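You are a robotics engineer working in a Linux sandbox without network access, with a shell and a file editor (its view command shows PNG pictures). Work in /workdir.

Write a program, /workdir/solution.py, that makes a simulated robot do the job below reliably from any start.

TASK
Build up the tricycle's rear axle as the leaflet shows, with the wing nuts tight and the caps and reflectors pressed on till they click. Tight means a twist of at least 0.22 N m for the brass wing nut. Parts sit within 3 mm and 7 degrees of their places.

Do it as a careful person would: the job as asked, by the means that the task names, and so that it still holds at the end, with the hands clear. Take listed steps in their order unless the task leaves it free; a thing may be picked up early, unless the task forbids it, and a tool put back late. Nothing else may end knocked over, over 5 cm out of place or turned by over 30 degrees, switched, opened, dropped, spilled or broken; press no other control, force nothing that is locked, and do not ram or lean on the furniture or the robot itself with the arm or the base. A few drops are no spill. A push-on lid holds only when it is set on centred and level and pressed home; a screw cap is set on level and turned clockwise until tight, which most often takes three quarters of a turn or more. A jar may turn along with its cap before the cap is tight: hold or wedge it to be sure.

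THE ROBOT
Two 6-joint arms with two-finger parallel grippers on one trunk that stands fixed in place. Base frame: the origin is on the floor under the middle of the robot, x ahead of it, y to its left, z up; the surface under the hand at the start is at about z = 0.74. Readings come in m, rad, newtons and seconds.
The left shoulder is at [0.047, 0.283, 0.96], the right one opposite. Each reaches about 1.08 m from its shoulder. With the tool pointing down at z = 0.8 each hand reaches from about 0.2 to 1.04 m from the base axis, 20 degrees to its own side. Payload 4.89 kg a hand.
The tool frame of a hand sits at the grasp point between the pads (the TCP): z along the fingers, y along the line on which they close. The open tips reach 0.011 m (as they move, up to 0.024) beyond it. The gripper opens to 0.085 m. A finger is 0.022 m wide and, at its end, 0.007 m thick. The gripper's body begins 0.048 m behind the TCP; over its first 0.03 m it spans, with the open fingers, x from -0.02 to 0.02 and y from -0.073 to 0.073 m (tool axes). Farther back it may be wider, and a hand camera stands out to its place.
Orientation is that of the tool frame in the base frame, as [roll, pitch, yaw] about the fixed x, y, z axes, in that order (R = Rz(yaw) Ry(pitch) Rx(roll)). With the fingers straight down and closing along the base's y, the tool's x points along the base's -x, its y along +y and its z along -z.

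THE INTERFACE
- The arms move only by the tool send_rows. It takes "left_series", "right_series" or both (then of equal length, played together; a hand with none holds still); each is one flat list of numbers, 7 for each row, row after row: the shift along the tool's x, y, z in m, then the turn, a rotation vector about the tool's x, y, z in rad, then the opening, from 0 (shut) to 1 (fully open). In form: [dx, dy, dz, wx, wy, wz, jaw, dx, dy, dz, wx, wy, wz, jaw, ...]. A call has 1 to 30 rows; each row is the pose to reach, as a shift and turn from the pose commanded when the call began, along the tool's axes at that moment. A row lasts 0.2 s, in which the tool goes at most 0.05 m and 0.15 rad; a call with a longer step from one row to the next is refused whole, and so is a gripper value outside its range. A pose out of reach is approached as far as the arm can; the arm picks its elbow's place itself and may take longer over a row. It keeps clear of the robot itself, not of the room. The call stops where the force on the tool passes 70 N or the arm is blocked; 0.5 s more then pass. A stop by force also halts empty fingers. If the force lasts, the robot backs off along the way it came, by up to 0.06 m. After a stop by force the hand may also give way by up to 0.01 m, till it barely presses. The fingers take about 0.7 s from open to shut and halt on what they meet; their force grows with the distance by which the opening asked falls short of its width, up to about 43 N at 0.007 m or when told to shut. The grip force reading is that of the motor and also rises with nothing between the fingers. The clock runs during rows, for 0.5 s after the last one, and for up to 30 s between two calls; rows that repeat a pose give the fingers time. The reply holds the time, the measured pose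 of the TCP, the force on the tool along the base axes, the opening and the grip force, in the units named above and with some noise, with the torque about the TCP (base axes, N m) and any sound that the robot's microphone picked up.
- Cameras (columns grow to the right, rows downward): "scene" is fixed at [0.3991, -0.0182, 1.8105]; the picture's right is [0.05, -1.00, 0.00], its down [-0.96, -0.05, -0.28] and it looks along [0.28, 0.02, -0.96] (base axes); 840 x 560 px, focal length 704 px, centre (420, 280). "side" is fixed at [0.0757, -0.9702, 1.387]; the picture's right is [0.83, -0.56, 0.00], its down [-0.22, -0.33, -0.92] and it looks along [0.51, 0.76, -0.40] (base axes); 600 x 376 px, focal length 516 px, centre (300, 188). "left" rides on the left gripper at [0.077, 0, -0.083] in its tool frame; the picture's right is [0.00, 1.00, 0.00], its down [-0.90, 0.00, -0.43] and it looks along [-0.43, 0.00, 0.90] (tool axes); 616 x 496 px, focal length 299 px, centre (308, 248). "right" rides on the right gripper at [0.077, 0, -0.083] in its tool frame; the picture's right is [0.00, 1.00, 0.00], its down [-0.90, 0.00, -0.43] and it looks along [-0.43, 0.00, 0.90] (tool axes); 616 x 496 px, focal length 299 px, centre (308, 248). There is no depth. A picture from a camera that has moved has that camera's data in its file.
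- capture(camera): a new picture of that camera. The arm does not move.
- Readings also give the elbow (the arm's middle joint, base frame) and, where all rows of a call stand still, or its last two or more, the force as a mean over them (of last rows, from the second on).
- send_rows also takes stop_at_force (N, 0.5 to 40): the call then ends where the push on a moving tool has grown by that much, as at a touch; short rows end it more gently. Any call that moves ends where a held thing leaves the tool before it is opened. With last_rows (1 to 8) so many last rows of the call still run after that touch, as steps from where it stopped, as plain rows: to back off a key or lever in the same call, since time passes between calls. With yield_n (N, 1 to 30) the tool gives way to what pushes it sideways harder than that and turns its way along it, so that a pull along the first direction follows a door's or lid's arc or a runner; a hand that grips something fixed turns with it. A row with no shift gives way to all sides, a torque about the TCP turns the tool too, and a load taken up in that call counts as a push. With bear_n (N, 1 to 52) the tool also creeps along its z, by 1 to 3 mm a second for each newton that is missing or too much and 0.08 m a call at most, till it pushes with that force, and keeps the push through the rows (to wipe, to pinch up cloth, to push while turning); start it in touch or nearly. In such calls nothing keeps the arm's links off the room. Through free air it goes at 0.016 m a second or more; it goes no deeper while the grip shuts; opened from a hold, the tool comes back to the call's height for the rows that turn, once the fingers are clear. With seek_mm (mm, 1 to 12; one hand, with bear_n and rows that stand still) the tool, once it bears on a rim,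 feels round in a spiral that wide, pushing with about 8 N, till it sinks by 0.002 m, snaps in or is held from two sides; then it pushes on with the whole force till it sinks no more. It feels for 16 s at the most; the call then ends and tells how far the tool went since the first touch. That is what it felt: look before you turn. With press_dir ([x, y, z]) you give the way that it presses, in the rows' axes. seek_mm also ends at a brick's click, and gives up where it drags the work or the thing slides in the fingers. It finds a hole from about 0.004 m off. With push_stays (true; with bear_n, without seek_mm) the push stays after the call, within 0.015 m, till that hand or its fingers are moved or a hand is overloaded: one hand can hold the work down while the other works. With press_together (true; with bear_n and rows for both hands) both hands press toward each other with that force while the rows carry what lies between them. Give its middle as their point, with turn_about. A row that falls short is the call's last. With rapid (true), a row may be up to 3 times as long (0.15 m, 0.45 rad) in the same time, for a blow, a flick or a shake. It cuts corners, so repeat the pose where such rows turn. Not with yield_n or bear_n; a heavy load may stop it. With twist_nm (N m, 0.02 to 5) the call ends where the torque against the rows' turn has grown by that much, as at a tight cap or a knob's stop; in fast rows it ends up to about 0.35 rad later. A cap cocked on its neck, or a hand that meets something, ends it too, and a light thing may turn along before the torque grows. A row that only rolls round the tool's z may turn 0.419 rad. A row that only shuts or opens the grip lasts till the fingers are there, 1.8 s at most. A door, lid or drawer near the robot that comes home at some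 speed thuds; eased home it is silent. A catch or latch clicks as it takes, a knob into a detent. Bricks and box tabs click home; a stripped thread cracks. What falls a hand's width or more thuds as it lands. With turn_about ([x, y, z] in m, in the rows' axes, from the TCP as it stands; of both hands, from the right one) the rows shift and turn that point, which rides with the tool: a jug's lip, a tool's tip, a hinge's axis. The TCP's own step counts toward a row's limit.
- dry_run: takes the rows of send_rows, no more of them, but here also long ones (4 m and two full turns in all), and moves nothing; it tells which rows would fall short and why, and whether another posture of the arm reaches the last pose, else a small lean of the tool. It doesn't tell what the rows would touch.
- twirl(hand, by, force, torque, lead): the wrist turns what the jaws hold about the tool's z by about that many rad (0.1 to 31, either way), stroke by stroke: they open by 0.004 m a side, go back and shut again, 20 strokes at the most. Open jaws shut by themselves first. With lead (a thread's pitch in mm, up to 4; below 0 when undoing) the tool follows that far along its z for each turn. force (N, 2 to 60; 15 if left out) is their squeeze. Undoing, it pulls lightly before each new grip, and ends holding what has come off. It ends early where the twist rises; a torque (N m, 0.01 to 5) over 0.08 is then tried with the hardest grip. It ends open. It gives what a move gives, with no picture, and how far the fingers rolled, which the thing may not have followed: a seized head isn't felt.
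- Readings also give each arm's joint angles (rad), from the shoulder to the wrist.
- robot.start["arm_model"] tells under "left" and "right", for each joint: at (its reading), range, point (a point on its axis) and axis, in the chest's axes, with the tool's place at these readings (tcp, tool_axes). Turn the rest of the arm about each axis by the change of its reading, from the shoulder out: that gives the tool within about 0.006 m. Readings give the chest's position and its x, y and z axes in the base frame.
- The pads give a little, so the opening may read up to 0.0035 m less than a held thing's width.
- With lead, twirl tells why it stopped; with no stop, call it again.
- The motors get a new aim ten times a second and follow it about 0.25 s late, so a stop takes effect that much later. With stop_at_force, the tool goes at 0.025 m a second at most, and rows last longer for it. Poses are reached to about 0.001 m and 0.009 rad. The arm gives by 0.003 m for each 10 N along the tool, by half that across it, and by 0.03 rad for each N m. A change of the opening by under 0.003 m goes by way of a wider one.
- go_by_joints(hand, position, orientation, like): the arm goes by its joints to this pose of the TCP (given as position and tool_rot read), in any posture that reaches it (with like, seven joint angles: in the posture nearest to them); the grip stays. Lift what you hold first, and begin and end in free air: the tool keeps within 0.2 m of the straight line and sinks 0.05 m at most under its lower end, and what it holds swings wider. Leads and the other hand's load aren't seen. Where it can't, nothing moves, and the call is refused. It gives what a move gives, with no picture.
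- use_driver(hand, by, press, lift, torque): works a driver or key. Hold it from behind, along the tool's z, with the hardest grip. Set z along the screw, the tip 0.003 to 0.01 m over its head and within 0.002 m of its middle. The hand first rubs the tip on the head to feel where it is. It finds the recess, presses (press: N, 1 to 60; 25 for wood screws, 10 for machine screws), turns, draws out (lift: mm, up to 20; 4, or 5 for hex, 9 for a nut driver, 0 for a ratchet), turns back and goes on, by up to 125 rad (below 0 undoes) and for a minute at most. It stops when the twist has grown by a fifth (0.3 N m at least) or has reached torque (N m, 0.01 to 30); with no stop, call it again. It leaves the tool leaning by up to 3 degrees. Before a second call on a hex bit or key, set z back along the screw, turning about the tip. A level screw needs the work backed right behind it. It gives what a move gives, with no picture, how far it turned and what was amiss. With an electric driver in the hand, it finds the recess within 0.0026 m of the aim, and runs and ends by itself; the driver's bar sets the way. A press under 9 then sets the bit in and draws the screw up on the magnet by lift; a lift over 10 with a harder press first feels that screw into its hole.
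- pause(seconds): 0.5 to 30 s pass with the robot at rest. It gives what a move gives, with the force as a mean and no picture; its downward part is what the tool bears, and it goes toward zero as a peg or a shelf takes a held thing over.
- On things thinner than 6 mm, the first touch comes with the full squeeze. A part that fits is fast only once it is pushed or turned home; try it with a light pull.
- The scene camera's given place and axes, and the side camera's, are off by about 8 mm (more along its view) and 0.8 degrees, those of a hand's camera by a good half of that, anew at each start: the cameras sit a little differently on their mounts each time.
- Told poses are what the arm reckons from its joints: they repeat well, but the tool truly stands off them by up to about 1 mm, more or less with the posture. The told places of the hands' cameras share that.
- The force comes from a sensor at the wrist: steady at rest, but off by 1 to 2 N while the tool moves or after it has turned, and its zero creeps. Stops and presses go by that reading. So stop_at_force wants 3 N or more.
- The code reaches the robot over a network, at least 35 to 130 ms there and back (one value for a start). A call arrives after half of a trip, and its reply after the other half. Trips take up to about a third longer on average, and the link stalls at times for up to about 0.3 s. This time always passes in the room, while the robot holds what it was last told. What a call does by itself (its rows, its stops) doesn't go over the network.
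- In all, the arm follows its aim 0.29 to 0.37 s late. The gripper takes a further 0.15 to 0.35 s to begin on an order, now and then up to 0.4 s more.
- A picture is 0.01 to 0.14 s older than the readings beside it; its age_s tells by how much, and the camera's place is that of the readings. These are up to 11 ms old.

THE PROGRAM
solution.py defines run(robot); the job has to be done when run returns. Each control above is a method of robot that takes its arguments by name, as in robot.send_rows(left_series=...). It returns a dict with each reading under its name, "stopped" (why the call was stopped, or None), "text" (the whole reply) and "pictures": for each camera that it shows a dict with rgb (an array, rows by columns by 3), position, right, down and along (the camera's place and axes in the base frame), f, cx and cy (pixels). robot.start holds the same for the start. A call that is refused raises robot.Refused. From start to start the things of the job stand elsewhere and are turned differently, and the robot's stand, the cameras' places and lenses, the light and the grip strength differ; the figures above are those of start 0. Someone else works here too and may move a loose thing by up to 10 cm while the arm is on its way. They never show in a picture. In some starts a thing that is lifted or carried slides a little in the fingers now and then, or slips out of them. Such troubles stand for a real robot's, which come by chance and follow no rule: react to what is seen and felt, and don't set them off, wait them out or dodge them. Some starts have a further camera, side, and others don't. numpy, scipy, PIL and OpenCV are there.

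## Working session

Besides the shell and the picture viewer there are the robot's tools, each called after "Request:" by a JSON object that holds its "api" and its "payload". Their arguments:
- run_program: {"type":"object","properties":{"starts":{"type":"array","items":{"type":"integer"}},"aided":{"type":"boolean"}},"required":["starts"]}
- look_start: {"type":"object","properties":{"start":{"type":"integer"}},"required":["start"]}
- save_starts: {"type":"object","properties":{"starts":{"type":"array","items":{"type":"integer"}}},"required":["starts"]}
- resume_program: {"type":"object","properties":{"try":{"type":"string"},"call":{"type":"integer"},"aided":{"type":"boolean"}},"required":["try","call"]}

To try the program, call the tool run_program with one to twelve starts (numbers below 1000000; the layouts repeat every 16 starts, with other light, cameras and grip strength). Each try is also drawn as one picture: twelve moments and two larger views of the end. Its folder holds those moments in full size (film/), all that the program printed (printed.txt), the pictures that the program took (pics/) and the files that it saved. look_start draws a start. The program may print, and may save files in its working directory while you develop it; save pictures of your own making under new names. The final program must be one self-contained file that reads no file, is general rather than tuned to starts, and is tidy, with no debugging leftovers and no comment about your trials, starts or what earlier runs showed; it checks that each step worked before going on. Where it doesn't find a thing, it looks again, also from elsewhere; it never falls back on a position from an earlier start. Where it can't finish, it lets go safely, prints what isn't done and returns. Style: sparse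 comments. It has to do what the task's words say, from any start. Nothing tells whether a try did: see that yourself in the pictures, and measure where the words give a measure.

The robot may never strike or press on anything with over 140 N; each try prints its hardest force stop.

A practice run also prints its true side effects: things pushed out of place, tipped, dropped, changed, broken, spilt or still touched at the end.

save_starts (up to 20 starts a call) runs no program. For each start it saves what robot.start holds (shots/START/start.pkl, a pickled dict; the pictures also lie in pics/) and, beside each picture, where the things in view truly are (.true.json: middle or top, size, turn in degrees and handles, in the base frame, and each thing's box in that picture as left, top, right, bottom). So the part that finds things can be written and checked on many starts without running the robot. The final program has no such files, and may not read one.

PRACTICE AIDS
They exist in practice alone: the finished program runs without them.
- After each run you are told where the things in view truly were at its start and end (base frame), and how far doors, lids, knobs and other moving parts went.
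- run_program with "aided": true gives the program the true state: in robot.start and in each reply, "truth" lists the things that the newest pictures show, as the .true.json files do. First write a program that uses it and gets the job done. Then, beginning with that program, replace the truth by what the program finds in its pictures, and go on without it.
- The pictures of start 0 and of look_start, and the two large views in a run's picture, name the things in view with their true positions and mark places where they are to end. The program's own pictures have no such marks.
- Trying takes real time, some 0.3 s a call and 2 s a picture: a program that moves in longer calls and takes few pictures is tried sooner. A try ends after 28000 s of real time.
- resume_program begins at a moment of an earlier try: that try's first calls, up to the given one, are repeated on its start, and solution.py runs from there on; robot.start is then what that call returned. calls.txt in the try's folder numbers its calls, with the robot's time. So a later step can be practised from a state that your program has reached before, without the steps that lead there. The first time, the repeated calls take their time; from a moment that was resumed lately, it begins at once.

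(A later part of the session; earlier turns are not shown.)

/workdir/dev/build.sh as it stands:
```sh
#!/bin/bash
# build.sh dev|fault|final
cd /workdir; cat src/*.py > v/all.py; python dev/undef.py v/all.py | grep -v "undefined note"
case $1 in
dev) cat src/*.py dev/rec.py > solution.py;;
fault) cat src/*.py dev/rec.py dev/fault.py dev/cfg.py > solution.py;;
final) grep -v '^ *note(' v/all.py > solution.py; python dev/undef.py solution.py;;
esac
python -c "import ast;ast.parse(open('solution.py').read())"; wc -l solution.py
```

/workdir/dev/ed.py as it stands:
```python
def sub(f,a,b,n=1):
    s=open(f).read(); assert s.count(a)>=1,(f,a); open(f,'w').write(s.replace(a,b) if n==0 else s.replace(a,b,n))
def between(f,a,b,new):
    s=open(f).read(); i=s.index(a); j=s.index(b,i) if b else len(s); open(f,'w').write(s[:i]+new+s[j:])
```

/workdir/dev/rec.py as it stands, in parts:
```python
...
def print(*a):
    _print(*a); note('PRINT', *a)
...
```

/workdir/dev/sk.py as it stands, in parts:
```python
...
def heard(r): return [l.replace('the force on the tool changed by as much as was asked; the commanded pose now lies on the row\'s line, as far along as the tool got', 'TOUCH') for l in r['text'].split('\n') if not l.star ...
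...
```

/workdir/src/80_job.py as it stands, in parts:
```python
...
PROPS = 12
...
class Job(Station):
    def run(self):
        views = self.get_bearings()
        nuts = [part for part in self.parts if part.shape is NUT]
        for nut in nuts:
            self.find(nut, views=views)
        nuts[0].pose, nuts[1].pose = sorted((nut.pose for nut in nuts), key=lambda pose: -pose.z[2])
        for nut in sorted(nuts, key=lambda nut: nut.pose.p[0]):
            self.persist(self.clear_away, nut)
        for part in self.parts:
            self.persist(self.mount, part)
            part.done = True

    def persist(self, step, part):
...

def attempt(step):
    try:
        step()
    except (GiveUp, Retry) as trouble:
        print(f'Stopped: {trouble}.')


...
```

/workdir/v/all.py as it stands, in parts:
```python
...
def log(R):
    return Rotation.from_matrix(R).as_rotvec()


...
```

```bash
cd /workdir && cat runs/0{39,45,46,48}*/trace.txt | grep -o "heard[^(]*" | sed -E 's/[0-9.]+//g' | cut -c1-40 | sort | uniq -c | sort -rn | head; python - <<'E'
import glob,re
import numpy as np
T=[]
for f in sorted(glob.glob('runs/04[568]*/log.txt')):
    for l in open(f):
        if ' stroke ' in l:
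            v=[float(x) for x in re.findall(r'-?\d+\.?\d*',l)]
            if v[-2]-v[-1]>15: T.append((int(v[1]),round(v[-2]-v[-1])))
print(sorted(T,key=lambda t:t[1]))
E
```

```text
    126 heard: snap 
     42 heard: snap stopped in row  
     12 heard: thud stopped in row  
      1 heard: thud 
[(10, 37), (10, 39), (11, 41), (11, 41), (10, 41), (11, 43), (10, 43), (10, 44), (11, 44), (10, 44), (11, 44), (10, 45), (11, 45), (10, 46), (10, 46), (11, 46), (11, 46), (10, 46), (11, 46), (10, 46), (11, 46), (11, 47), (11, 47), (11, 47), (10, 47), (10, 47), (10, 48), (10, 49), (11, 49), (11, 51), (11, 51), (11, 51), (10, 51), (11, 51), (11, 52), (10, 52), (11, 52), (10, 53), (10, 53), (11, 54), (11, 54), (11, 54), (11, 55), (10, 56), (10, 56), (10, 57), (10, 57), (10, 58), (11, 62), (10, 62), (10, 63), (10, 67), (11, 68), (11, 68), (10, 69), (10, 69), (10, 70), (10, 71), (11, 72), (10, 77)]
```

```bash
cd /workdir; grep "stroke\|frame" runs/048_start283/log.txt | cut -c1-150; t=$(grep " stroke " runs/048_start283/log.txt | head -1 | awk '{print $1}'); awk -v t=$t '$1>t-10 && $1<t+1' runs/048_start283/trace.txt | cut -c1-170;  awk -v t=$t '$2>t-6 && $2<t+1' runs/048_start283/calls.txt
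```

```text
  18.8 frame left [799.7  90.2 740.2  -0.8] [  1.4   0.9  -8.    0.5   3.5 -10.7]
  36.9 frame right [800.   89.5 740.5  -3.3] [-2.2  1.8 -0.2  1.4 -0.8  6.7]
 648.6 stroke 10 [ 5. 34. 45.] -1 []
 794.8 stroke 10 [ 4. 13. 42. 56.] 0 []
 640.1 right set_opening<tighten [ -5.   56.8 155.8] F[-0.1 -0.1  0.3] T[ 3.  1. -1.] gap 20.4  
 645.0 right tighten<mount [ -4.9  56.6 155.6] F[-2.  -1.2  1.9] T[ 7. -9.  5.] gap 22.1  stopped in row 21 (right hand): the torque grew by the amount asked; the command
 646.0 right tighten<mount [ -5.1  56.6 155.6] F[-3.  -1.8  1.7] T[  3.1 -19.   34. ] gap 23.5  
 646.9 right tighten<mount [ -5.3  56.6 155.5] F[-3.5 -1.4  1.5] T[ -7.9 -29.   45. ] gap 24.4  
 648.6 right set_opening<tighten [ -5.3  56.6 155.6] F[-3.2 -1.6  1.5] T[ 13.1 -21.   -1. ] gap 52.7  
279 645.0 s send_rows
280 646.0 s send_rows
281 646.9 s send_rows
282 648.6 s send_rows
```

```bash
cd /workdir && cat > solution.py <<'E'
import re
def run(robot):
    for k in range(14):
        r = robot.send_rows(right_series=[0,0,0,0,0,0.07,(0.021 if k<7 else 0.012)/0.085])
        print(k, round(r['right_wrist_torque'][2],2), r['right_finger_gap'], re.findall('^heard.*', r['text'], re.M))
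E
```

```text
(no output)
```

Request:
{"api": "resume_program", "payload": {"try": "048_start283", "call": 281, "aided": true}}

```text
start 283: the program ran to its end; ended at 661 s after 14 calls; force stops 0; side effects: tread nut is still touched; picture: runs/049_start283/film.png
truly, at the start (base frame, m): axle spacer middle [0.643, 0.13, 0.757], turned 0.0 degrees; axle washer middle [0.643, 0.18, 0.763], turned 0.0 degrees; axle washer middle [0.643, 0.22, 0.763], turned 0.0 degrees; repainted wheel middle [0.85, 0.44, 0.82], turned 0.0 degrees; linch pin middle [0.7, -0.185, 0.772], turned -90.0 degrees; axle spacer middle [0.643, 0.05, 0.757], turned 0.0 degrees; axle washer middle [0.643, 0.0, 0.763], turned 0.0 degrees; axle washer middle [0.643, -0.04, 0.763], turned 0.0 degrees; repainted wheel middle [0.85, -0.26, 0.82], turned 0.0 degrees; linch pin middle [0.7, -0.285, 0.772], turned -90.0 degrees; rubber tread middle [0.66, 0.415, 0.764], turned -90.0 degrees; axle cap middle [0.643, 0.269, 0.762], turned 0.0 degrees; tail reflector middle [0.642, -0.18, 0.761], turned -90.0 degrees; brass wing nut middle [0.818, -0.335, 0.751], turned -60.0 degrees; axle cap middle [0.643, -0.09, 0.762], turned 0.0 degrees; tail reflector middle [0.642, -0.29, 0.761], turned -90.0 degrees
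truly, at the end (base frame, m): axle spacer middle [0.797, 0.187, 0.84], turned 0.0 degrees; axle washer middle [0.797, 0.2, 0.84], turned 0.0 degrees; axle washer middle [0.797, 0.24, 0.84], turned 0.0 degrees; repainted wheel middle [0.797, 0.22, 0.84], turned 0.0 degrees; linch pin middle [0.797, 0.248, 0.846], turned -90.0 degrees; axle spacer middle [0.797, -0.007, 0.84], turned 0.0 degrees; axle washer middle [0.797, -0.021, 0.84], turned 0.0 degrees; axle washer middle [0.797, -0.061, 0.84], turned 0.0 degrees; repainted wheel middle [0.797, -0.041, 0.84], turned 0.0 degrees; linch pin middle [0.797, -0.068, 0.846], turned -90.0 degrees; rubber tread middle [0.796, 0.089, 0.861], turned -90.0 degrees; axle cap middle [0.797, 0.263, 0.84], turned 0.0 degrees; tail reflector middle [0.642, -0.18, 0.761], turned -90.0 degrees; brass wing nut middle [0.797, 0.148, 0.875], turned -32.0 degrees; axle cap middle [0.797, -0.083, 0.84], turned 0.0 degrees; tail reflector middle [0.642, -0.29, 0.761], turned -90.0 degrees
0 0.53 0.0248 []
1 0.63 0.0256 []
2 0.68 0.026 []
3 0.81 0.0265 []
4 0.92 0.0269 []
5 0.93 0.0273 []
6 1.08 0.0279 []
7 1.1 0.0279 []
8 1.26 0.0279 []
9 1.45 0.0283 []
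10 1.56 0.0283 []
11 1.62 0.0288 []
12 1.7 0.0292 []
13 1.79 0.03 []
```

```bash
cd /workdir && python - <<'E'
import sys; sys.path.insert(0,'dev')
from ed import *
f='src/80_job.py'
sub(f,"            part.done = True\n","            part.done = len(part.falls) < PROPS\n")
sub(f,"""def attempt(step):
    try:
        step()
    except (GiveUp, Retry) as trouble:
""","""def attempt(step):
    \"\"\"Whatever stops a step, the hands still have to let go and clear off.\"\"\"
    try:
        step()
    except Exception as trouble:
""")
E
dev/build.sh final; cp solution.py v/final_candidate.py; md5sum solution.py; diff v/final_047.py solution.py; awk 'length>120' solution.py | wc -l
```

```text
unknown attrs {'Refused', 'send_rows', 'x', 'capture', 'stop', '_replace'}
unused {'__invert__', '__matmul__', '__call__', '__init__'}
unknown attrs {'x', '_replace', 'Refused', 'stop', 'capture', 'send_rows'}
unused {'__matmul__', '__init__', '__invert__', '__call__'}
1717 solution.py
1443ea5d0d827e4172b0ce5fee1cd9ea  solution.py
1398c1398
<             part.done = True
---
>             part.done = len(part.falls) < PROPS
1480c1480,1481
<         part.doubted = not part.doubted and (not seen or norm(seen.p - start.p) > 0.004)
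---
>         least, most = mm(1.5, 2.5) if part.pose is part.store else mm(0, 4)
>         part.doubted = not part.doubted and (not seen or norm(seen.p - start.p) > most)
1483c1484
<         if seen and (0.0015 if part.pose is part.store else 0) < norm(seen.p - start.p) < 0.004:
---
>         if seen and least < norm(seen.p - start.p) < most:
1649c1650
<         if hand.heard[-1:] != ['snap'] and not hand.push(out * 0.004, 0.0005, 3):
---
>         if hand.heard[-1:] != ['snap'] and not hand.push(out * 0.007, 0.0005, 3):
1701a1703
>     """Whatever stops a step, the hands still have to let go and clear off."""
1704c1706
<     except (GiveUp, Retry) as trouble:
---
>     except Exception as trouble:
0
```

Request:
{"api": "run_program", "payload": {"starts": [307,310,314,316,304,305,306,308,313,315,317,318]}}

```text
start 307: the program ran to its end; ended at 955 s after 435 calls; force stops 0; side effects: none; picture: runs/050_start307/film.png
truly, at the start (base frame, m): axle spacer middle [0.743, 0.18, 0.757], turned 0.0 degrees; axle washer middle [0.743, 0.23, 0.763], turned 0.0 degrees; axle washer middle [0.743, 0.27, 0.763], turned 0.0 degrees; repainted wheel middle [0.95, 0.49, 0.82], turned 0.0 degrees; linch pin middle [0.8, -0.135, 0.772], turned -90.0 degrees; axle spacer middle [0.743, 0.1, 0.757], turned 0.0 degrees; axle washer middle [0.743, 0.05, 0.763], turned 0.0 degrees; axle washer middle [0.743, 0.01, 0.763], turned 0.0 degrees; repainted wheel middle [0.95, -0.21, 0.82], turned 0.0 degrees; linch pin middle [0.8, -0.235, 0.772], turned -90.0 degrees; rubber tread middle [0.76, 0.465, 0.764], turned -90.0 degrees; axle cap middle [0.743, 0.32, 0.762], turned 0.0 degrees; tail reflector middle [0.742, -0.13, 0.761], turned -90.0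 degrees; brass wing nut middle [0.819, -0.004, 0.751], turned -106.0 degrees; axle cap middle [0.743, -0.04, 0.762], turned 0.0 degrees; tail reflector middle [0.742, -0.24, 0.761], turned -90.0 degrees
truly, at the end (base frame, m): axle spacer middle [0.897, 0.237, 0.84], turned 0.0 degrees; axle washer middle [0.897, 0.25, 0.84], turned 0.0 degrees; axle washer middle [0.897, 0.291, 0.84], turned 0.0 degrees; repainted wheel middle [0.897, 0.27, 0.84], turned 0.0 degrees; linch pin middle [0.897, 0.297, 0.846], turned -90.0 degrees; axle spacer middle [0.897, 0.043, 0.84], turned 0.0 degrees; axle washer middle [0.897, 0.03, 0.84], turned 0.0 degrees; axle washer middle [0.897, -0.011, 0.84], turned 0.0 degrees; repainted wheel middle [0.897, 0.01, 0.84], turned 0.0 degrees; linch pin middle [0.897, -0.018, 0.846], turned -90.0 degrees; rubber tread middle [0.896, 0.139, 0.861], turned -90.0 degrees; axle cap middle [0.897, 0.313, 0.84], turned 0.0 degrees; tail reflector middle [0.835, 0.188, 0.842], turned -90.0 degrees; brass wing nut middle [0.897, 0.082, 0.875], turned 121.0 degrees; axle cap middle [0.897, -0.033, 0.84], turned 0.0 degrees; tail reflector middle [0.835, 0.092, 0.842], turned -90.0 degrees
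The rear axle is built up.

start 310: the program ran to its end; ended at 1217 s after 531 calls; force stops 0; side effects: none; picture: runs/050_start310/film.png
truly, at the start (base frame, m): axle spacer middle [0.643, 0.08, 0.757], turned 0.0 degrees; axle washer middle [0.643, 0.13, 0.763], turned 0.0 degrees; axle washer middle [0.643, 0.17, 0.763], turned 0.0 degrees; repainted wheel middle [0.85, 0.39, 0.82], turned 0.0 degrees; linch pin middle [0.7, -0.235, 0.772], turned -90.0 degrees; axle spacer middle [0.643, 0.0, 0.757], turned 0.0 degrees; axle washer middle [0.643, -0.05, 0.763], turned 0.0 degrees; axle washer middle [0.643, -0.09, 0.763], turned 0.0 degrees; repainted wheel middle [0.85, -0.31, 0.82], turned 0.0 degrees; linch pin middle [0.7, -0.335, 0.772], turned -90.0 degrees; rubber tread middle [0.66, 0.365, 0.764], turned -90.0 degrees; axle cap middle [0.643, 0.22, 0.762], turned 0.0 degrees; tail reflector middle [0.642, -0.23, 0.761], turned -90.0 degrees; brass wing nut middle [0.703, -0.173, 0.747], turned 175.0 degrees; axle cap middle [0.643, -0.14, 0.762], turned 0.0 degrees; tail reflector middle [0.642, -0.34, 0.761], turned -90.0 degrees
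truly, at the end (base frame, m): axle spacer middle [0.797, 0.137, 0.84], turned 0.0 degrees; axle washer middle [0.797, 0.15, 0.84], turned 0.0 degrees; axle washer middle [0.797, 0.191, 0.84], turned 0.0 degrees; repainted wheel middle [0.797, 0.17, 0.839], turned 0.0 degrees; linch pin middle [0.797, 0.197, 0.846], turned -61.0 degrees; axle spacer middle [0.797, -0.057, 0.84], turned 180.0 degrees; axle washer middle [0.797, -0.07, 0.84], turned 0.0 degrees; axle washer middle [0.797, -0.111, 0.84], turned 0.0 degrees; repainted wheel middle [0.797, -0.09, 0.84], turned 0.0 degrees; linch pin middle [0.797, -0.118, 0.846], turned -90.0 degrees; rubber tread middle [0.796, 0.04, 0.861], turned -90.0 degrees; axle cap middle [0.797, 0.213, 0.84], turned 0.0 degrees; tail reflector middle [0.735, 0.088, 0.842], turned -90.0 degrees; brass wing nut middle [0.797, -0.018, 0.875], turned -157.0 degrees; axle cap middle [0.797, -0.133, 0.84], turned 0.0 degrees; tail reflector middle [0.735, -0.008, 0.842], turned -90.0 degrees
right spacer: the part has slipped in the right hand
left spacer: the part has slipped in the left hand
left linch pin: the part has slipped in the left hand
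The rear axle is built up.

start 314: the program ran to its end; ended at 981 s after 441 calls; force stops 0; side effects: none; picture: runs/050_start314/film.png
truly, at the start (base frame, m): axle spacer middle [0.643, 0.08, 0.757], turned 0.0 degrees; axle washer middle [0.643, 0.13, 0.763], turned 0.0 degrees; axle washer middle [0.643, 0.17, 0.763], turned 0.0 degrees; repainted wheel middle [0.85, 0.39, 0.82], turned 0.0 degrees; linch pin middle [0.7, -0.235, 0.772], turned -90.0 degrees; axle spacer middle [0.643, 0.0, 0.757], turned 0.0 degrees; axle washer middle [0.643, -0.05, 0.763], turned 0.0 degrees; axle washer middle [0.643, -0.09, 0.763], turned 0.0 degrees; repainted wheel middle [0.85, -0.31, 0.82], turned 0.0 degrees; linch pin middle [0.7, -0.335, 0.772], turned -90.0 degrees; rubber tread middle [0.66, 0.365, 0.764], turned -90.0 degrees; axle cap middle [0.643, 0.22, 0.762], turned 0.0 degrees; tail reflector middle [0.642, -0.23, 0.761], turned -90.0 degrees; brass wing nut middle [0.954, -0.24, 0.751], turned -1.0 degrees; axle cap middle [0.643, -0.14, 0.762], turned 0.0 degrees; tail reflector middle [0.642, -0.34, 0.761], turned -90.0 degrees
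truly, at the end (base frame, m): axle spacer middle [0.797, 0.137, 0.84], turned 180.0 degrees; axle washer middle [0.797, 0.15, 0.84], turned 0.0 degrees; axle washer middle [0.797, 0.191, 0.84], turned 0.0 degrees; repainted wheel middle [0.797, 0.17, 0.84], turned 0.0 degrees; linch pin middle [0.797, 0.198, 0.846], turned -90.0 degrees; axle spacer middle [0.797, -0.057, 0.84], turned 0.0 degrees; axle washer middle [0.797, -0.07, 0.84], turned 0.0 degrees; axle washer middle [0.797, -0.111, 0.84], turned 0.0 degrees; repainted wheel middle [0.797, -0.091, 0.84], turned 0.0 degrees; linch pin middle [0.797, -0.118, 0.846], turned -90.0 degrees; rubber tread middle [0.796, 0.039, 0.861], turned -90.0 degrees; axle cap middle [0.797, 0.213, 0.84], turned 0.0 degrees; tail reflector middle [0.735, 0.088, 0.842], turned -90.0 degrees; brass wing nut middle [0.797, 0.098, 0.875], turned 75.0 degrees; axle cap middle [0.797, -0.133, 0.84], turned 0.0 degrees; tail reflector middle [0.735, -0.008, 0.842], turned -90.0 degrees
left spacer: the part has slipped in the left hand
left spacer: the part has slipped in the left hand
The rear axle is built up.

start 316: the program ran to its end; ended at 1368 s after 634 calls; force stops 0; side effects: reflector on the floor; picture: runs/050_start316/film.png
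truly, at the start (base frame, m): axle spacer middle [0.643, 0.08, 0.757], turned 0.0 degrees; axle washer middle [0.643, 0.13, 0.763], turned 0.0 degrees; axle washer middle [0.643, 0.17, 0.763], turned 0.0 degrees; repainted wheel middle [0.85, 0.39, 0.82], turned 0.0 degrees; linch pin middle [0.7, -0.235, 0.772], turned -90.0 degrees; axle spacer middle [0.643, 0.0, 0.757], turned 0.0 degrees; axle washer middle [0.643, -0.05, 0.763], turned 0.0 degrees; axle washer middle [0.643, -0.09, 0.763], turned 0.0 degrees; repainted wheel middle [0.85, -0.31, 0.82], turned 0.0 degrees; linch pin middle [0.7, -0.335, 0.772], turned -90.0 degrees; rubber tread middle [0.66, 0.365, 0.764], turned -90.0 degrees; axle cap middle [0.643, 0.219, 0.762], turned 0.0 degrees; tail reflector middle [0.642, -0.23, 0.761], turned -90.0 degrees; brass wing nut middle [0.688, -0.402, 0.747], turned 3.0 degrees; axle cap middle [0.643, -0.14, 0.762], turned 0.0 degrees; tail reflector middle [0.642, -0.34, 0.761], turned -90.0 degrees
truly, at the end (base frame, m): axle spacer middle [0.797, 0.137, 0.84], turned 0.0 degrees; axle washer middle [0.797, 0.15, 0.84], turned 0.0 degrees; axle washer middle [0.797, 0.19, 0.84], turned 0.0 degrees; repainted wheel middle [0.797, 0.17, 0.839], turned 0.0 degrees; linch pin middle [0.797, 0.198, 0.846], turned -90.0 degrees; axle spacer middle [0.797, -0.057, 0.84], turned 0.0 degrees; axle washer middle [0.797, -0.071, 0.84], turned 0.0 degrees; axle washer middle [0.797, -0.111, 0.84], turned 0.0 degrees; repainted wheel middle [0.797, -0.091, 0.84], turned 0.0 degrees; linch pin middle [0.797, -0.118, 0.846], turned -179.0 degrees; rubber tread middle [0.797, 0.039, 0.861], turned -90.0 degrees; axle cap middle [0.797, 0.213, 0.84], turned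 0.0 degrees; tail reflector middle [1.067, -0.393, 0.005], turned 26.0 degrees; brass wing nut middle [0.797, -0.018, 0.875], turned -8.0 degrees; axle cap middle [0.797, -0.133, 0.84], turned 0.0 degrees; tail reflector middle [0.735, -0.008, 0.842], turned -90.0 degrees
right linch pin: the part has slipped in the right hand
right reflector: the part has slipped in the right hand
left reflector: the part has slipped in the right hand
Stopped: the left reflector is nowhere to be seen.
Not done: left reflector.

start 304: the program ran to its end; ended at 982 s after 418 calls; force stops 0; side effects: none; picture: runs/050_start304/film.png
truly, at the start (base frame, m): axle spacer middle [0.643, 0.08, 0.757], turned 0.0 degrees; axle washer middle [0.643, 0.13, 0.763], turned 0.0 degrees; axle washer middle [0.643, 0.17, 0.763], turned 0.0 degrees; repainted wheel middle [0.85, 0.39, 0.82], turned 0.0 degrees; linch pin middle [0.7, -0.235, 0.772], turned -90.0 degrees; axle spacer middle [0.643, 0.0, 0.757], turned 0.0 degrees; axle washer middle [0.643, -0.05, 0.763], turned 0.0 degrees; axle washer middle [0.643, -0.09, 0.763], turned 0.0 degrees; repainted wheel middle [0.85, -0.31, 0.82], turned 0.0 degrees; linch pin middle [0.7, -0.335, 0.772], turned -90.0 degrees; rubber tread middle [0.66, 0.365, 0.764], turned -90.0 degrees; axle cap middle [0.643, 0.219, 0.762], turned 0.0 degrees; tail reflector middle [0.642, -0.23, 0.761], turned -90.0 degrees; brass wing nut middle [0.821, -0.148, 0.751], turned 147.0 degrees; axle cap middle [0.643, -0.14, 0.762], turned 0.0 degrees; tail reflector middle [0.642, -0.34, 0.761], turned -90.0 degrees
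truly, at the end (base frame, m): axle spacer middle [0.797, 0.137, 0.84], turned 0.0 degrees; axle washer middle [0.797, 0.15, 0.84], turned 0.0 degrees; axle washer middle [0.797, 0.191, 0.84], turned -1.0 degrees; repainted wheel middle [0.797, 0.17, 0.84], turned 0.0 degrees; linch pin middle [0.797, 0.197, 0.846], turned -90.0 degrees; axle spacer middle [0.797, -0.057, 0.84], turned 0.0 degrees; axle washer middle [0.797, -0.071, 0.84], turned 0.0 degrees; axle washer middle [0.797, -0.111, 0.84], turned 0.0 degrees; repainted wheel middle [0.797, -0.091, 0.839], turned 0.0 degrees; linch pin middle [0.797, -0.118, 0.846], turned -90.0 degrees; rubber tread middle [0.798, 0.04, 0.861], turned -90.0 degrees; axle cap middle [0.797, 0.213, 0.84], turned 0.0 degrees; tail reflector middle [0.735, 0.088, 0.842], turned -90.0 degrees; brass wing nut middle [0.797, 0.098, 0.875], turned -85.0 degrees; axle cap middle [0.797, -0.133, 0.84], turned 0.0 degrees; tail reflector middle [0.735, -0.008, 0.842], turned -90.0 degrees
left washer: the part has slipped in the left hand
left washer: it is not where it was
The rear axle is built up.

start 305: the program ran to its end; ended at 883 s after 392 calls; force stops 0; side effects: none; picture: runs/050_start305/film.png
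truly, at the start (base frame, m): axle spacer middle [0.643, 0.03, 0.757], turned 0.0 degrees; axle washer middle [0.643, 0.08, 0.763], turned 0.0 degrees; axle washer middle [0.643, 0.12, 0.763], turned 0.0 degrees; repainted wheel middle [0.85, 0.34, 0.82], turned 0.0 degrees; linch pin middle [0.7, -0.285, 0.772], turned -90.0 degrees; axle spacer middle [0.643, -0.05, 0.757], turned 0.0 degrees; axle washer middle [0.643, -0.1, 0.763], turned 0.0 degrees; axle washer middle [0.643, -0.14, 0.763], turned 0.0 degrees; repainted wheel middle [0.85, -0.36, 0.82], turned 0.0 degrees; linch pin middle [0.7, -0.385, 0.772], turned -90.0 degrees; rubber tread middle [0.66, 0.315, 0.764], turned -90.0 degrees; axle cap middle [0.643, 0.17, 0.762], turned 0.0 degrees; tail reflector middle [0.642, -0.28, 0.761], turned -90.0 degrees; brass wing nut middle [0.819, -0.165, 0.751], turned -175.0 degrees; axle cap middle [0.643, -0.19, 0.762], turned 0.0 degrees; tail reflector middle [0.642, -0.39, 0.761], turned -90.0 degrees
truly, at the end (base frame, m): axle spacer middle [0.797, 0.087, 0.84], turned 0.0 degrees; axle washer middle [0.797, 0.1, 0.84], turned 0.0 degrees; axle washer middle [0.797, 0.141, 0.84], turned 0.0 degrees; repainted wheel middle [0.797, 0.12, 0.84], turned 0.0 degrees; linch pin middle [0.797, 0.148, 0.846], turned -90.0 degrees; axle spacer middle [0.797, -0.107, 0.84], turned 0.0 degrees; axle washer middle [0.797, -0.12, 0.84], turned 0.0 degrees; axle washer middle [0.797, -0.161, 0.84], turned 0.0 degrees; repainted wheel middle [0.797, -0.14, 0.839], turned 0.0 degrees; linch pin middle [0.797, -0.168, 0.846], turned -90.0 degrees; rubber tread middle [0.796, -0.011, 0.861], turned -90.0 degrees; axle cap middle [0.797, 0.163, 0.84], turned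 0.0 degrees; tail reflector middle [0.735, 0.038, 0.842], turned -90.0 degrees; brass wing nut middle [0.797, -0.068, 0.875], turned -100.0 degrees; axle cap middle [0.797, -0.183, 0.84], turned 0.0 degrees; tail reflector middle [0.735, -0.058, 0.842], turned -90.0 degrees
The rear axle is built up.

start 306: the program ran to its end; ended at 889 s after 401 calls; force stops 0; side effects: none; picture: runs/050_start306/film.png
truly, at the start (base frame, m): axle spacer middle [0.643, 0.08, 0.757], turned 0.0 degrees; axle washer middle [0.643, 0.13, 0.763], turned 0.0 degrees; axle washer middle [0.643, 0.17, 0.763], turned 0.0 degrees; repainted wheel middle [0.85, 0.39, 0.82], turned 0.0 degrees; linch pin middle [0.7, -0.235, 0.772], turned -90.0 degrees; axle spacer middle [0.643, 0.0, 0.757], turned 0.0 degrees; axle washer middle [0.643, -0.05, 0.763], turned 0.0 degrees; axle washer middle [0.643, -0.09, 0.763], turned 0.0 degrees; repainted wheel middle [0.85, -0.31, 0.82], turned 0.0 degrees; linch pin middle [0.7, -0.335, 0.772], turned -90.0 degrees; rubber tread middle [0.66, 0.365, 0.764], turned -90.0 degrees; axle cap middle [0.643, 0.219, 0.762], turned 0.0 degrees; tail reflector middle [0.642, -0.23, 0.761], turned -90.0 degrees; brass wing nut middle [0.978, -0.221, 0.751], turned 31.0 degrees; axle cap middle [0.643, -0.14, 0.762], turned 0.0 degrees; tail reflector middle [0.642, -0.34, 0.761], turned -90.0 degrees
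truly, at the end (base frame, m): axle spacer middle [0.797, 0.137, 0.84], turned 0.0 degrees; axle washer middle [0.797, 0.15, 0.84], turned 0.0 degrees; axle washer middle [0.797, 0.19, 0.84], turned 0.0 degrees; repainted wheel middle [0.797, 0.17, 0.839], turned 0.0 degrees; linch pin middle [0.797, 0.198, 0.846], turned -90.0 degrees; axle spacer middle [0.797, -0.057, 0.84], turned 0.0 degrees; axle washer middle [0.797, -0.071, 0.84], turned 0.0 degrees; axle washer middle [0.797, -0.111, 0.84], turned 0.0 degrees; repainted wheel middle [0.797, -0.091, 0.839], turned 0.0 degrees; linch pin middle [0.797, -0.118, 0.846], turned -90.0 degrees; rubber tread middle [0.797, 0.039, 0.861], turned -90.0 degrees; axle cap middle [0.797, 0.213, 0.84], turned 0.0 degrees; tail reflector middle [0.735, 0.088, 0.842], turned -90.0 degrees; brass wing nut middle [0.797, 0.098, 0.875], turned 117.0 degrees; axle cap middle [0.797, -0.133, 0.84], turned 0.0 degrees; tail reflector middle [0.735, -0.008, 0.842], turned -90.0 degrees
The rear axle is built up.

start 308: the program ran to its end; ended at 889 s after 393 calls; force stops 0; side effects: none; picture: runs/050_start308/film.png
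truly, at the start (base frame, m): axle spacer middle [0.693, 0.18, 0.757], turned 0.0 degrees; axle washer middle [0.693, 0.23, 0.763], turned 0.0 degrees; axle washer middle [0.693, 0.27, 0.763], turned 0.0 degrees; repainted wheel middle [0.9, 0.49, 0.82], turned 0.0 degrees; linch pin middle [0.75, -0.135, 0.772], turned -90.0 degrees; axle spacer middle [0.693, 0.1, 0.757], turned 0.0 degrees; axle washer middle [0.693, 0.05, 0.763], turned 0.0 degrees; axle washer middle [0.693, 0.01, 0.763], turned 0.0 degrees; repainted wheel middle [0.9, -0.21, 0.82], turned 0.0 degrees; linch pin middle [0.75, -0.235, 0.772], turned -90.0 degrees; rubber tread middle [0.71, 0.465, 0.764], turned -90.0 degrees; axle cap middle [0.693, 0.319, 0.762], turned 0.0 degrees; tail reflector middle [0.692, -0.13, 0.761], turned -90.0 degrees; brass wing nut middle [0.636, -0.164, 0.747], turned 103.0 degrees; axle cap middle [0.693, -0.04, 0.762], turned 0.0 degrees; tail reflector middle [0.692, -0.24, 0.761], turned -90.0 degrees
truly, at the end (base frame, m): axle spacer middle [0.847, 0.237, 0.84], turned 0.0 degrees; axle washer middle [0.847, 0.25, 0.84], turned 0.0 degrees; axle washer middle [0.847, 0.29, 0.84], turned 0.0 degrees; repainted wheel middle [0.847, 0.27, 0.84], turned 0.0 degrees; linch pin middle [0.847, 0.297, 0.846], turned -89.0 degrees; axle spacer middle [0.847, 0.043, 0.84], turned 0.0 degrees; axle washer middle [0.847, 0.029, 0.84], turned 0.0 degrees; axle washer middle [0.847, -0.012, 0.84], turned 0.0 degrees; repainted wheel middle [0.847, 0.009, 0.839], turned 0.0 degrees; linch pin middle [0.847, -0.018, 0.846], turned -90.0 degrees; rubber tread middle [0.847, 0.14, 0.861], turned -90.0 degrees; axle cap middle [0.847, 0.313, 0.84], turned 0.0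 degrees; tail reflector middle [0.785, 0.188, 0.842], turned -90.0 degrees; brass wing nut middle [0.847, 0.082, 0.875], turned -167.0 degrees; axle cap middle [0.847, -0.033, 0.84], turned 0.0 degrees; tail reflector middle [0.785, 0.092, 0.842], turned -90.0 degrees
The rear axle is built up.

start 313: the program ran to its end; ended at 943 s after 421 calls; force stops 0; side effects: none; picture: runs/050_start313/film.png
truly, at the start (base frame, m): axle spacer middle [0.643, 0.18, 0.757], turned 0.0 degrees; axle washer middle [0.643, 0.23, 0.763], turned 0.0 degrees; axle washer middle [0.643, 0.27, 0.763], turned 0.0 degrees; repainted wheel middle [0.85, 0.49, 0.82], turned 0.0 degrees; linch pin middle [0.7, -0.135, 0.772], turned -90.0 degrees; axle spacer middle [0.643, 0.1, 0.757], turned 0.0 degrees; axle washer middle [0.643, 0.05, 0.763], turned 0.0 degrees; axle washer middle [0.643, 0.01, 0.763], turned 0.0 degrees; repainted wheel middle [0.85, -0.21, 0.82], turned 0.0 degrees; linch pin middle [0.7, -0.235, 0.772], turned -90.0 degrees; rubber tread middle [0.66, 0.465, 0.764], turned -90.0 degrees; axle cap middle [0.643, 0.319, 0.762], turned 0.0 degrees; tail reflector middle [0.642, -0.13, 0.761], turned -90.0 degrees; brass wing nut middle [0.649, -0.091, 0.75], turned -3.0 degrees; axle cap middle [0.643, -0.04, 0.762], turned 0.0 degrees; tail reflector middle [0.642, -0.24, 0.761], turned -90.0 degrees
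truly, at the end (base frame, m): axle spacer middle [0.797, 0.237, 0.84], turned 0.0 degrees; axle washer middle [0.797, 0.25, 0.84], turned 0.0 degrees; axle washer middle [0.797, 0.29, 0.84], turned 0.0 degrees; repainted wheel middle [0.797, 0.27, 0.84], turned 0.0 degrees; linch pin middle [0.797, 0.298, 0.846], turned -89.0 degrees; axle spacer middle [0.797, 0.043, 0.84], turned 0.0 degrees; axle washer middle [0.797, 0.029, 0.84], turned 0.0 degrees; axle washer middle [0.797, -0.011, 0.84], turned 0.0 degrees; repainted wheel middle [0.797, 0.009, 0.839], turned 0.0 degrees; linch pin middle [0.796, -0.017, 0.846], turned -91.0 degrees; rubber tread middle [0.797, 0.139, 0.861], turned -90.0 degrees; axle cap middle [0.797, 0.313, 0.84], turned 0.0 degrees; tail reflector middle [0.735, 0.188, 0.842], turned -90.0 degrees; brass wing nut middle [0.797, 0.082, 0.875], turned 119.0 degrees; axle cap middle [0.797, -0.033, 0.84], turned 0.0 degrees; tail reflector middle [0.735, 0.092, 0.842], turned -90.0 degrees
The rear axle is built up.

start 315: the program ran to its end; ended at 939 s after 430 calls; force stops 0; side effects: none; picture: runs/050_start315/film.png
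truly, at the start (base frame, m): axle spacer middle [0.643, 0.13, 0.757], turned 0.0 degrees; axle washer middle [0.643, 0.18, 0.763], turned 0.0 degrees; axle washer middle [0.643, 0.22, 0.763], turned 0.0 degrees; repainted wheel middle [0.85, 0.44, 0.82], turned 0.0 degrees; linch pin middle [0.7, -0.185, 0.772], turned -90.0 degrees; axle spacer middle [0.643, 0.05, 0.757], turned 0.0 degrees; axle washer middle [0.643, 0.0, 0.763], turned 0.0 degrees; axle washer middle [0.643, -0.04, 0.763], turned 0.0 degrees; repainted wheel middle [0.85, -0.26, 0.82], turned 0.0 degrees; linch pin middle [0.7, -0.285, 0.772], turned -90.0 degrees; rubber tread middle [0.66, 0.415, 0.764], turned -90.0 degrees; axle cap middle [0.643, 0.269, 0.762], turned 0.0 degrees; tail reflector middle [0.642, -0.18, 0.761], turned -90.0 degrees; brass wing nut middle [0.818, -0.335, 0.751], turned -60.0 degrees; axle cap middle [0.643, -0.09, 0.762], turned 0.0 degrees; tail reflector middle [0.642, -0.29, 0.761], turned -90.0 degrees
truly, at the end (base frame, m): axle spacer middle [0.797, 0.187, 0.84], turned 0.0 degrees; axle washer middle [0.797, 0.2, 0.84], turned 0.0 degrees; axle washer middle [0.797, 0.24, 0.84], turned 0.0 degrees; repainted wheel middle [0.797, 0.22, 0.84], turned 0.0 degrees; linch pin middle [0.797, 0.247, 0.846], turned -90.0 degrees; axle spacer middle [0.797, -0.007, 0.84], turned 0.0 degrees; axle washer middle [0.797, -0.021, 0.84], turned 0.0 degrees; axle washer middle [0.797, -0.061, 0.84], turned 0.0 degrees; repainted wheel middle [0.797, -0.041, 0.84], turned 0.0 degrees; linch pin middle [0.797, -0.068, 0.846], turned -90.0 degrees; rubber tread middle [0.796, 0.089, 0.861], turned -90.0 degrees; axle cap middle [0.797, 0.263, 0.84], turned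 0.0 degrees; tail reflector middle [0.735, 0.138, 0.842], turned -90.0 degrees; brass wing nut middle [0.797, 0.032, 0.875], turned 55.0 degrees; axle cap middle [0.797, -0.083, 0.84], turned 0.0 degrees; tail reflector middle [0.735, 0.042, 0.842], turned -90.0 degrees
right reflector: the part has slipped in the right hand
right reflector: it is not where it was
right reflector: it has not stayed as it was set down
The rear axle is built up.

start 317: the program ran to its end; ended at 1026 s after 448 calls; force stops 0; side effects: none; picture: runs/050_start317/film.png
truly, at the start (base frame, m): axle spacer middle [0.643, 0.08, 0.757], turned 0.0 degrees; axle washer middle [0.643, 0.13, 0.763], turned 0.0 degrees; axle washer middle [0.643, 0.17, 0.763], turned 0.0 degrees; repainted wheel middle [0.85, 0.39, 0.82], turned 0.0 degrees; linch pin middle [0.7, -0.235, 0.772], turned -90.0 degrees; axle spacer middle [0.643, 0.0, 0.757], turned 0.0 degrees; axle washer middle [0.643, -0.05, 0.763], turned 0.0 degrees; axle washer middle [0.643, -0.09, 0.763], turned 0.0 degrees; repainted wheel middle [0.85, -0.31, 0.82], turned 0.0 degrees; linch pin middle [0.7, -0.335, 0.772], turned -90.0 degrees; rubber tread middle [0.66, 0.365, 0.764], turned -90.0 degrees; axle cap middle [0.643, 0.219, 0.762], turned 0.0 degrees; tail reflector middle [0.642, -0.23, 0.761], turned -90.0 degrees; brass wing nut middle [0.752, -0.086, 0.751], turned 81.0 degrees; axle cap middle [0.643, -0.14, 0.762], turned 0.0 degrees; tail reflector middle [0.642, -0.34, 0.761], turned -90.0 degrees
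truly, at the end (base frame, m): axle spacer middle [0.797, 0.137, 0.84], turned 0.0 degrees; axle washer middle [0.797, 0.15, 0.84], turned 0.0 degrees; axle washer middle [0.797, 0.191, 0.84], turned 6.0 degrees; repainted wheel middle [0.797, 0.17, 0.84], turned 0.0 degrees; linch pin middle [0.797, 0.198, 0.846], turned -90.0 degrees; axle spacer middle [0.797, -0.057, 0.84], turned 0.0 degrees; axle washer middle [0.797, -0.071, 0.84], turned 0.0 degrees; axle washer middle [0.797, -0.111, 0.84], turned 0.0 degrees; repainted wheel middle [0.797, -0.091, 0.84], turned 0.0 degrees; linch pin middle [0.797, -0.118, 0.846], turned -90.0 degrees; rubber tread middle [0.796, 0.04, 0.861], turned -90.0 degrees; axle cap middle [0.797, 0.213, 0.84], turned 0.0 degrees; tail reflector middle [0.735, 0.088, 0.842], turned -90.0 degrees; brass wing nut middle [0.797, -0.018, 0.875], turned -142.0 degrees; axle cap middle [0.797, -0.133, 0.84], turned 0.0 degrees; tail reflector middle [0.735, -0.008, 0.842], turned -90.0 degrees
tread: the part has slipped in the left hand
The rear axle is built up.

start 318: the program ran to its end; ended at 1018 s after 457 calls; force stops 0; side effects: none; picture: runs/050_start318/film.png
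truly, at the start (base frame, m): axle spacer middle [0.693, 0.13, 0.757], turned 0.0 degrees; axle washer middle [0.693, 0.18, 0.763], turned 0.0 degrees; axle washer middle [0.693, 0.22, 0.763], turned 0.0 degrees; repainted wheel middle [0.9, 0.44, 0.82], turned 0.0 degrees; linch pin middle [0.75, -0.185, 0.772], turned -90.0 degrees; axle spacer middle [0.693, 0.05, 0.757], turned 0.0 degrees; axle washer middle [0.693, 0.0, 0.763], turned 0.0 degrees; axle washer middle [0.693, -0.04, 0.763], turned 0.0 degrees; repainted wheel middle [0.9, -0.26, 0.82], turned 0.0 degrees; linch pin middle [0.75, -0.285, 0.772], turned -90.0 degrees; rubber tread middle [0.71, 0.415, 0.764], turned -90.0 degrees; axle cap middle [0.693, 0.269, 0.762], turned 0.0 degrees; tail reflector middle [0.692, -0.18, 0.761], turned -90.0 degrees; brass wing nut middle [0.787, -0.108, 0.751], turned -7.0 degrees; axle cap middle [0.693, -0.09, 0.762], turned 0.0 degrees; tail reflector middle [0.692, -0.29, 0.761], turned -90.0 degrees
truly, at the end (base frame, m): axle spacer middle [0.847, 0.187, 0.84], turned 0.0 degrees; axle washer middle [0.847, 0.2, 0.84], turned 0.0 degrees; axle washer middle [0.847, 0.24, 0.84], turned 0.0 degrees; repainted wheel middle [0.847, 0.22, 0.84], turned 0.0 degrees; linch pin middle [0.847, 0.247, 0.846], turned -90.0 degrees; axle spacer middle [0.847, -0.007, 0.84], turned 0.0 degrees; axle washer middle [0.847, -0.021, 0.84], turned 0.0 degrees; axle washer middle [0.847, -0.061, 0.84], turned 0.0 degrees; repainted wheel middle [0.847, -0.041, 0.84], turned 0.0 degrees; linch pin middle [0.847, -0.068, 0.846], turned -90.0 degrees; rubber tread middle [0.847, 0.09, 0.861], turned -90.0 degrees; axle cap middle [0.847, 0.263, 0.84], turned 0.0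 degrees; tail reflector middle [0.785, 0.138, 0.842], turned -90.0 degrees; brass wing nut middle [0.847, 0.148, 0.875], turned 121.0 degrees; axle cap middle [0.847, -0.083, 0.84], turned 0.0 degrees; tail reflector middle [0.785, 0.042, 0.842], turned -90.0 degrees
left reflector: the part has slipped in the right hand
The rear axle is built up.
```

```bash
cd /workdir && md5sum solution.py v/final_candidate.py && ls && ls -d */ && find . -maxdepth 2 -name '050_*' | sort
```

```text
1443ea5d0d827e4172b0ce5fee1cd9ea  solution.py
1443ea5d0d827e4172b0ce5fee1cd9ea  v/final_candidate.py
dev
pics
runs
shots
solution.py
src
src_v1
src_v2
src_v3
start0
v
dev/
pics/
runs/
shots/
src/
src_v1/
src_v2/
src_v3/
start0/
v/
./runs/050_start304
./runs/050_start305
./runs/050_start306
./runs/050_start307
./runs/050_start308
./runs/050_start310
./runs/050_start313
./runs/050_start314
./runs/050_start315
./runs/050_start316
./runs/050_start317
./runs/050_start318
```

```bash
cd /workdir && timeout 550 python dev/fl.py 050 2>&1 | tail -60
```

```text
304 | r 282:-3.0 301:-3.1 387:6.2 | l 248:-2.5 255:-3.4 266:-3.1
305 | r 212:-2.4 260:-4.1 270:-4.9 | l 233:-2.0 241:-2.8 251:-1.9
306 | r 259:-3.7 270:-4.7 371:-3.5 | l 243:-3.8 250:-1.8 316:-1.2
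307 | r 233:-3.7 279:-3.8 292:-4.3 | l 256:-3.8 263:-3.9 271:-3.8
308 | r 195:-1.1 241:-2.8 249:-2.7 | l 216:-2.7 223:-3.4 232:-3.5
310 | r 395:-3.4 406:-4.1 503:-2.1 | l 387:-4.3 438:-7.7 481:-5.2
313 | r 285:-6.1 293:-6.5 443:-5.9 | l 277:-3.4 326:-3.6 368:-4.6
314 | r 242:-1.8 289:-2.8 300:-3.0 | l 270:-4.1 281:-4.7 346:-8.3
315 | r 201:-1.6 250:-3.4 261:-2.3 | l 223:-2.3 231:-2.9 242:-3.0
316 | r 551:-3.7 559:-7.5 627:-3.2 | l 614:-6.1 624:-1.2 676:-2.7
317 | r 275:-4.5 286:-5.4 416:-2.1 | l 258:-4.1 267:-4.3 309:-3.0
318 | r 196:-4.1 242:-4.6 249:-4.6 | l 341:-2.0 462:2.2 469:-6.7
```

```bash
cd /workdir && ls runs/050_start316 runs/050_start316/film && cat runs/050_start316/printed.txt | head -60 && ls runs/050_start316/pics | wc -l && tail -5 runs/050_start316/calls.txt
```

```text
runs/050_start316:
calls.txt
film
film.png
pics
printed.txt
solution.py

runs/050_start316/film:
00_0s.png
01_36s.png
02_98s.png
03_166s.png
04_235s.png
05_328s.png
06_466s.png
07_654s.png
08_850s.png
09_1050s.png
10_1230s.png
11_1368s.png
right linch pin: the part has slipped in the right hand
right reflector: the part has slipped in the right hand
left reflector: the part has slipped in the right hand
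Stopped: the left reflector is nowhere to be seen.
Not done: left reflector.
344
630 1359.5 s send_rows
631 1359.5 s capture
632 1363.2 s send_rows
633 1363.3 s capture
634 1367.5 s send_rows
```

```bash
cd /workdir; cat dev/fl.py
```

```text
# fl.py RUN : lean of both pins from the last pictures of an unaided run
import sys,glob,json,re,os
import numpy as np
from PIL import Image
from multiprocessing import Pool
exec(open('/workdir/v/final_candidate.py').read())
np.set_printoptions(precision=1,suppress=True)
def load(f):
    j=json.load(open(f[:-4]+'.json')); j['rgb']=np.array(Image.open(f).convert('RGB')); return j
def one(d):
    V=[]
    for name in ('left','right'):
        fs=sorted(f for f in glob.glob(f'{d}/pics/*_{name}.png') if '/000_' not in f)
        frame,_=find_bench([View(load(f'{d}/pics/000_{c}.png')) for c in ('scene','left','right')])
        vs=[View(load(f),frame) for f in fs[:5]]; g=vs[0].wood_gain()
        for v in vs: v.gain=g
        frame,seat,hits=fit_screws(vs,[find_screws(v) for v in vs],frame,np.zeros(6))
        V+=[(int(os.path.basename(f)[:3]),View(load(f),frame,seat,g)) for f in fs[5:]]
    V.sort(key=lambda x:x[0]); P=leaflet(); out=d[-3:]
    boxes=FIXTURES+[b for p in P[:8]+P[10:12] for b in p.shape.boxes(p.home)]
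    for pin in P[8:10]:
        res=[]
        for n,v in V:
            w=v.o-pin.home.p
            if norm(w)<0.26 and v.shows(v.project(pin.home.p),20) and not hidden(v.o,pin.home.p[None]+0.012*Z,boxes)[0] and abs(unit(w)[0])<0.5:
                s,e=max((snap([v],PIN,Pose(pin.home.p+mm(a/9,0,0),turn(Y,a)),boxes,X,Y) for a in (-6,-2,2,6)),key=lambda f:f[1])
                if e>0.5: res.append(f'{n}:{np.degrees(s.z[0]):.1f}')
        out+=f' | {pin.name[0]} '+' '.join(res[-3:])
    return out
if __name__=='__main__':
    with Pool(4) as p:
        for l in p.map(one,sorted(glob.glob(f'/workdir/runs/{sys.argv[1]}*'))): print(l)
```

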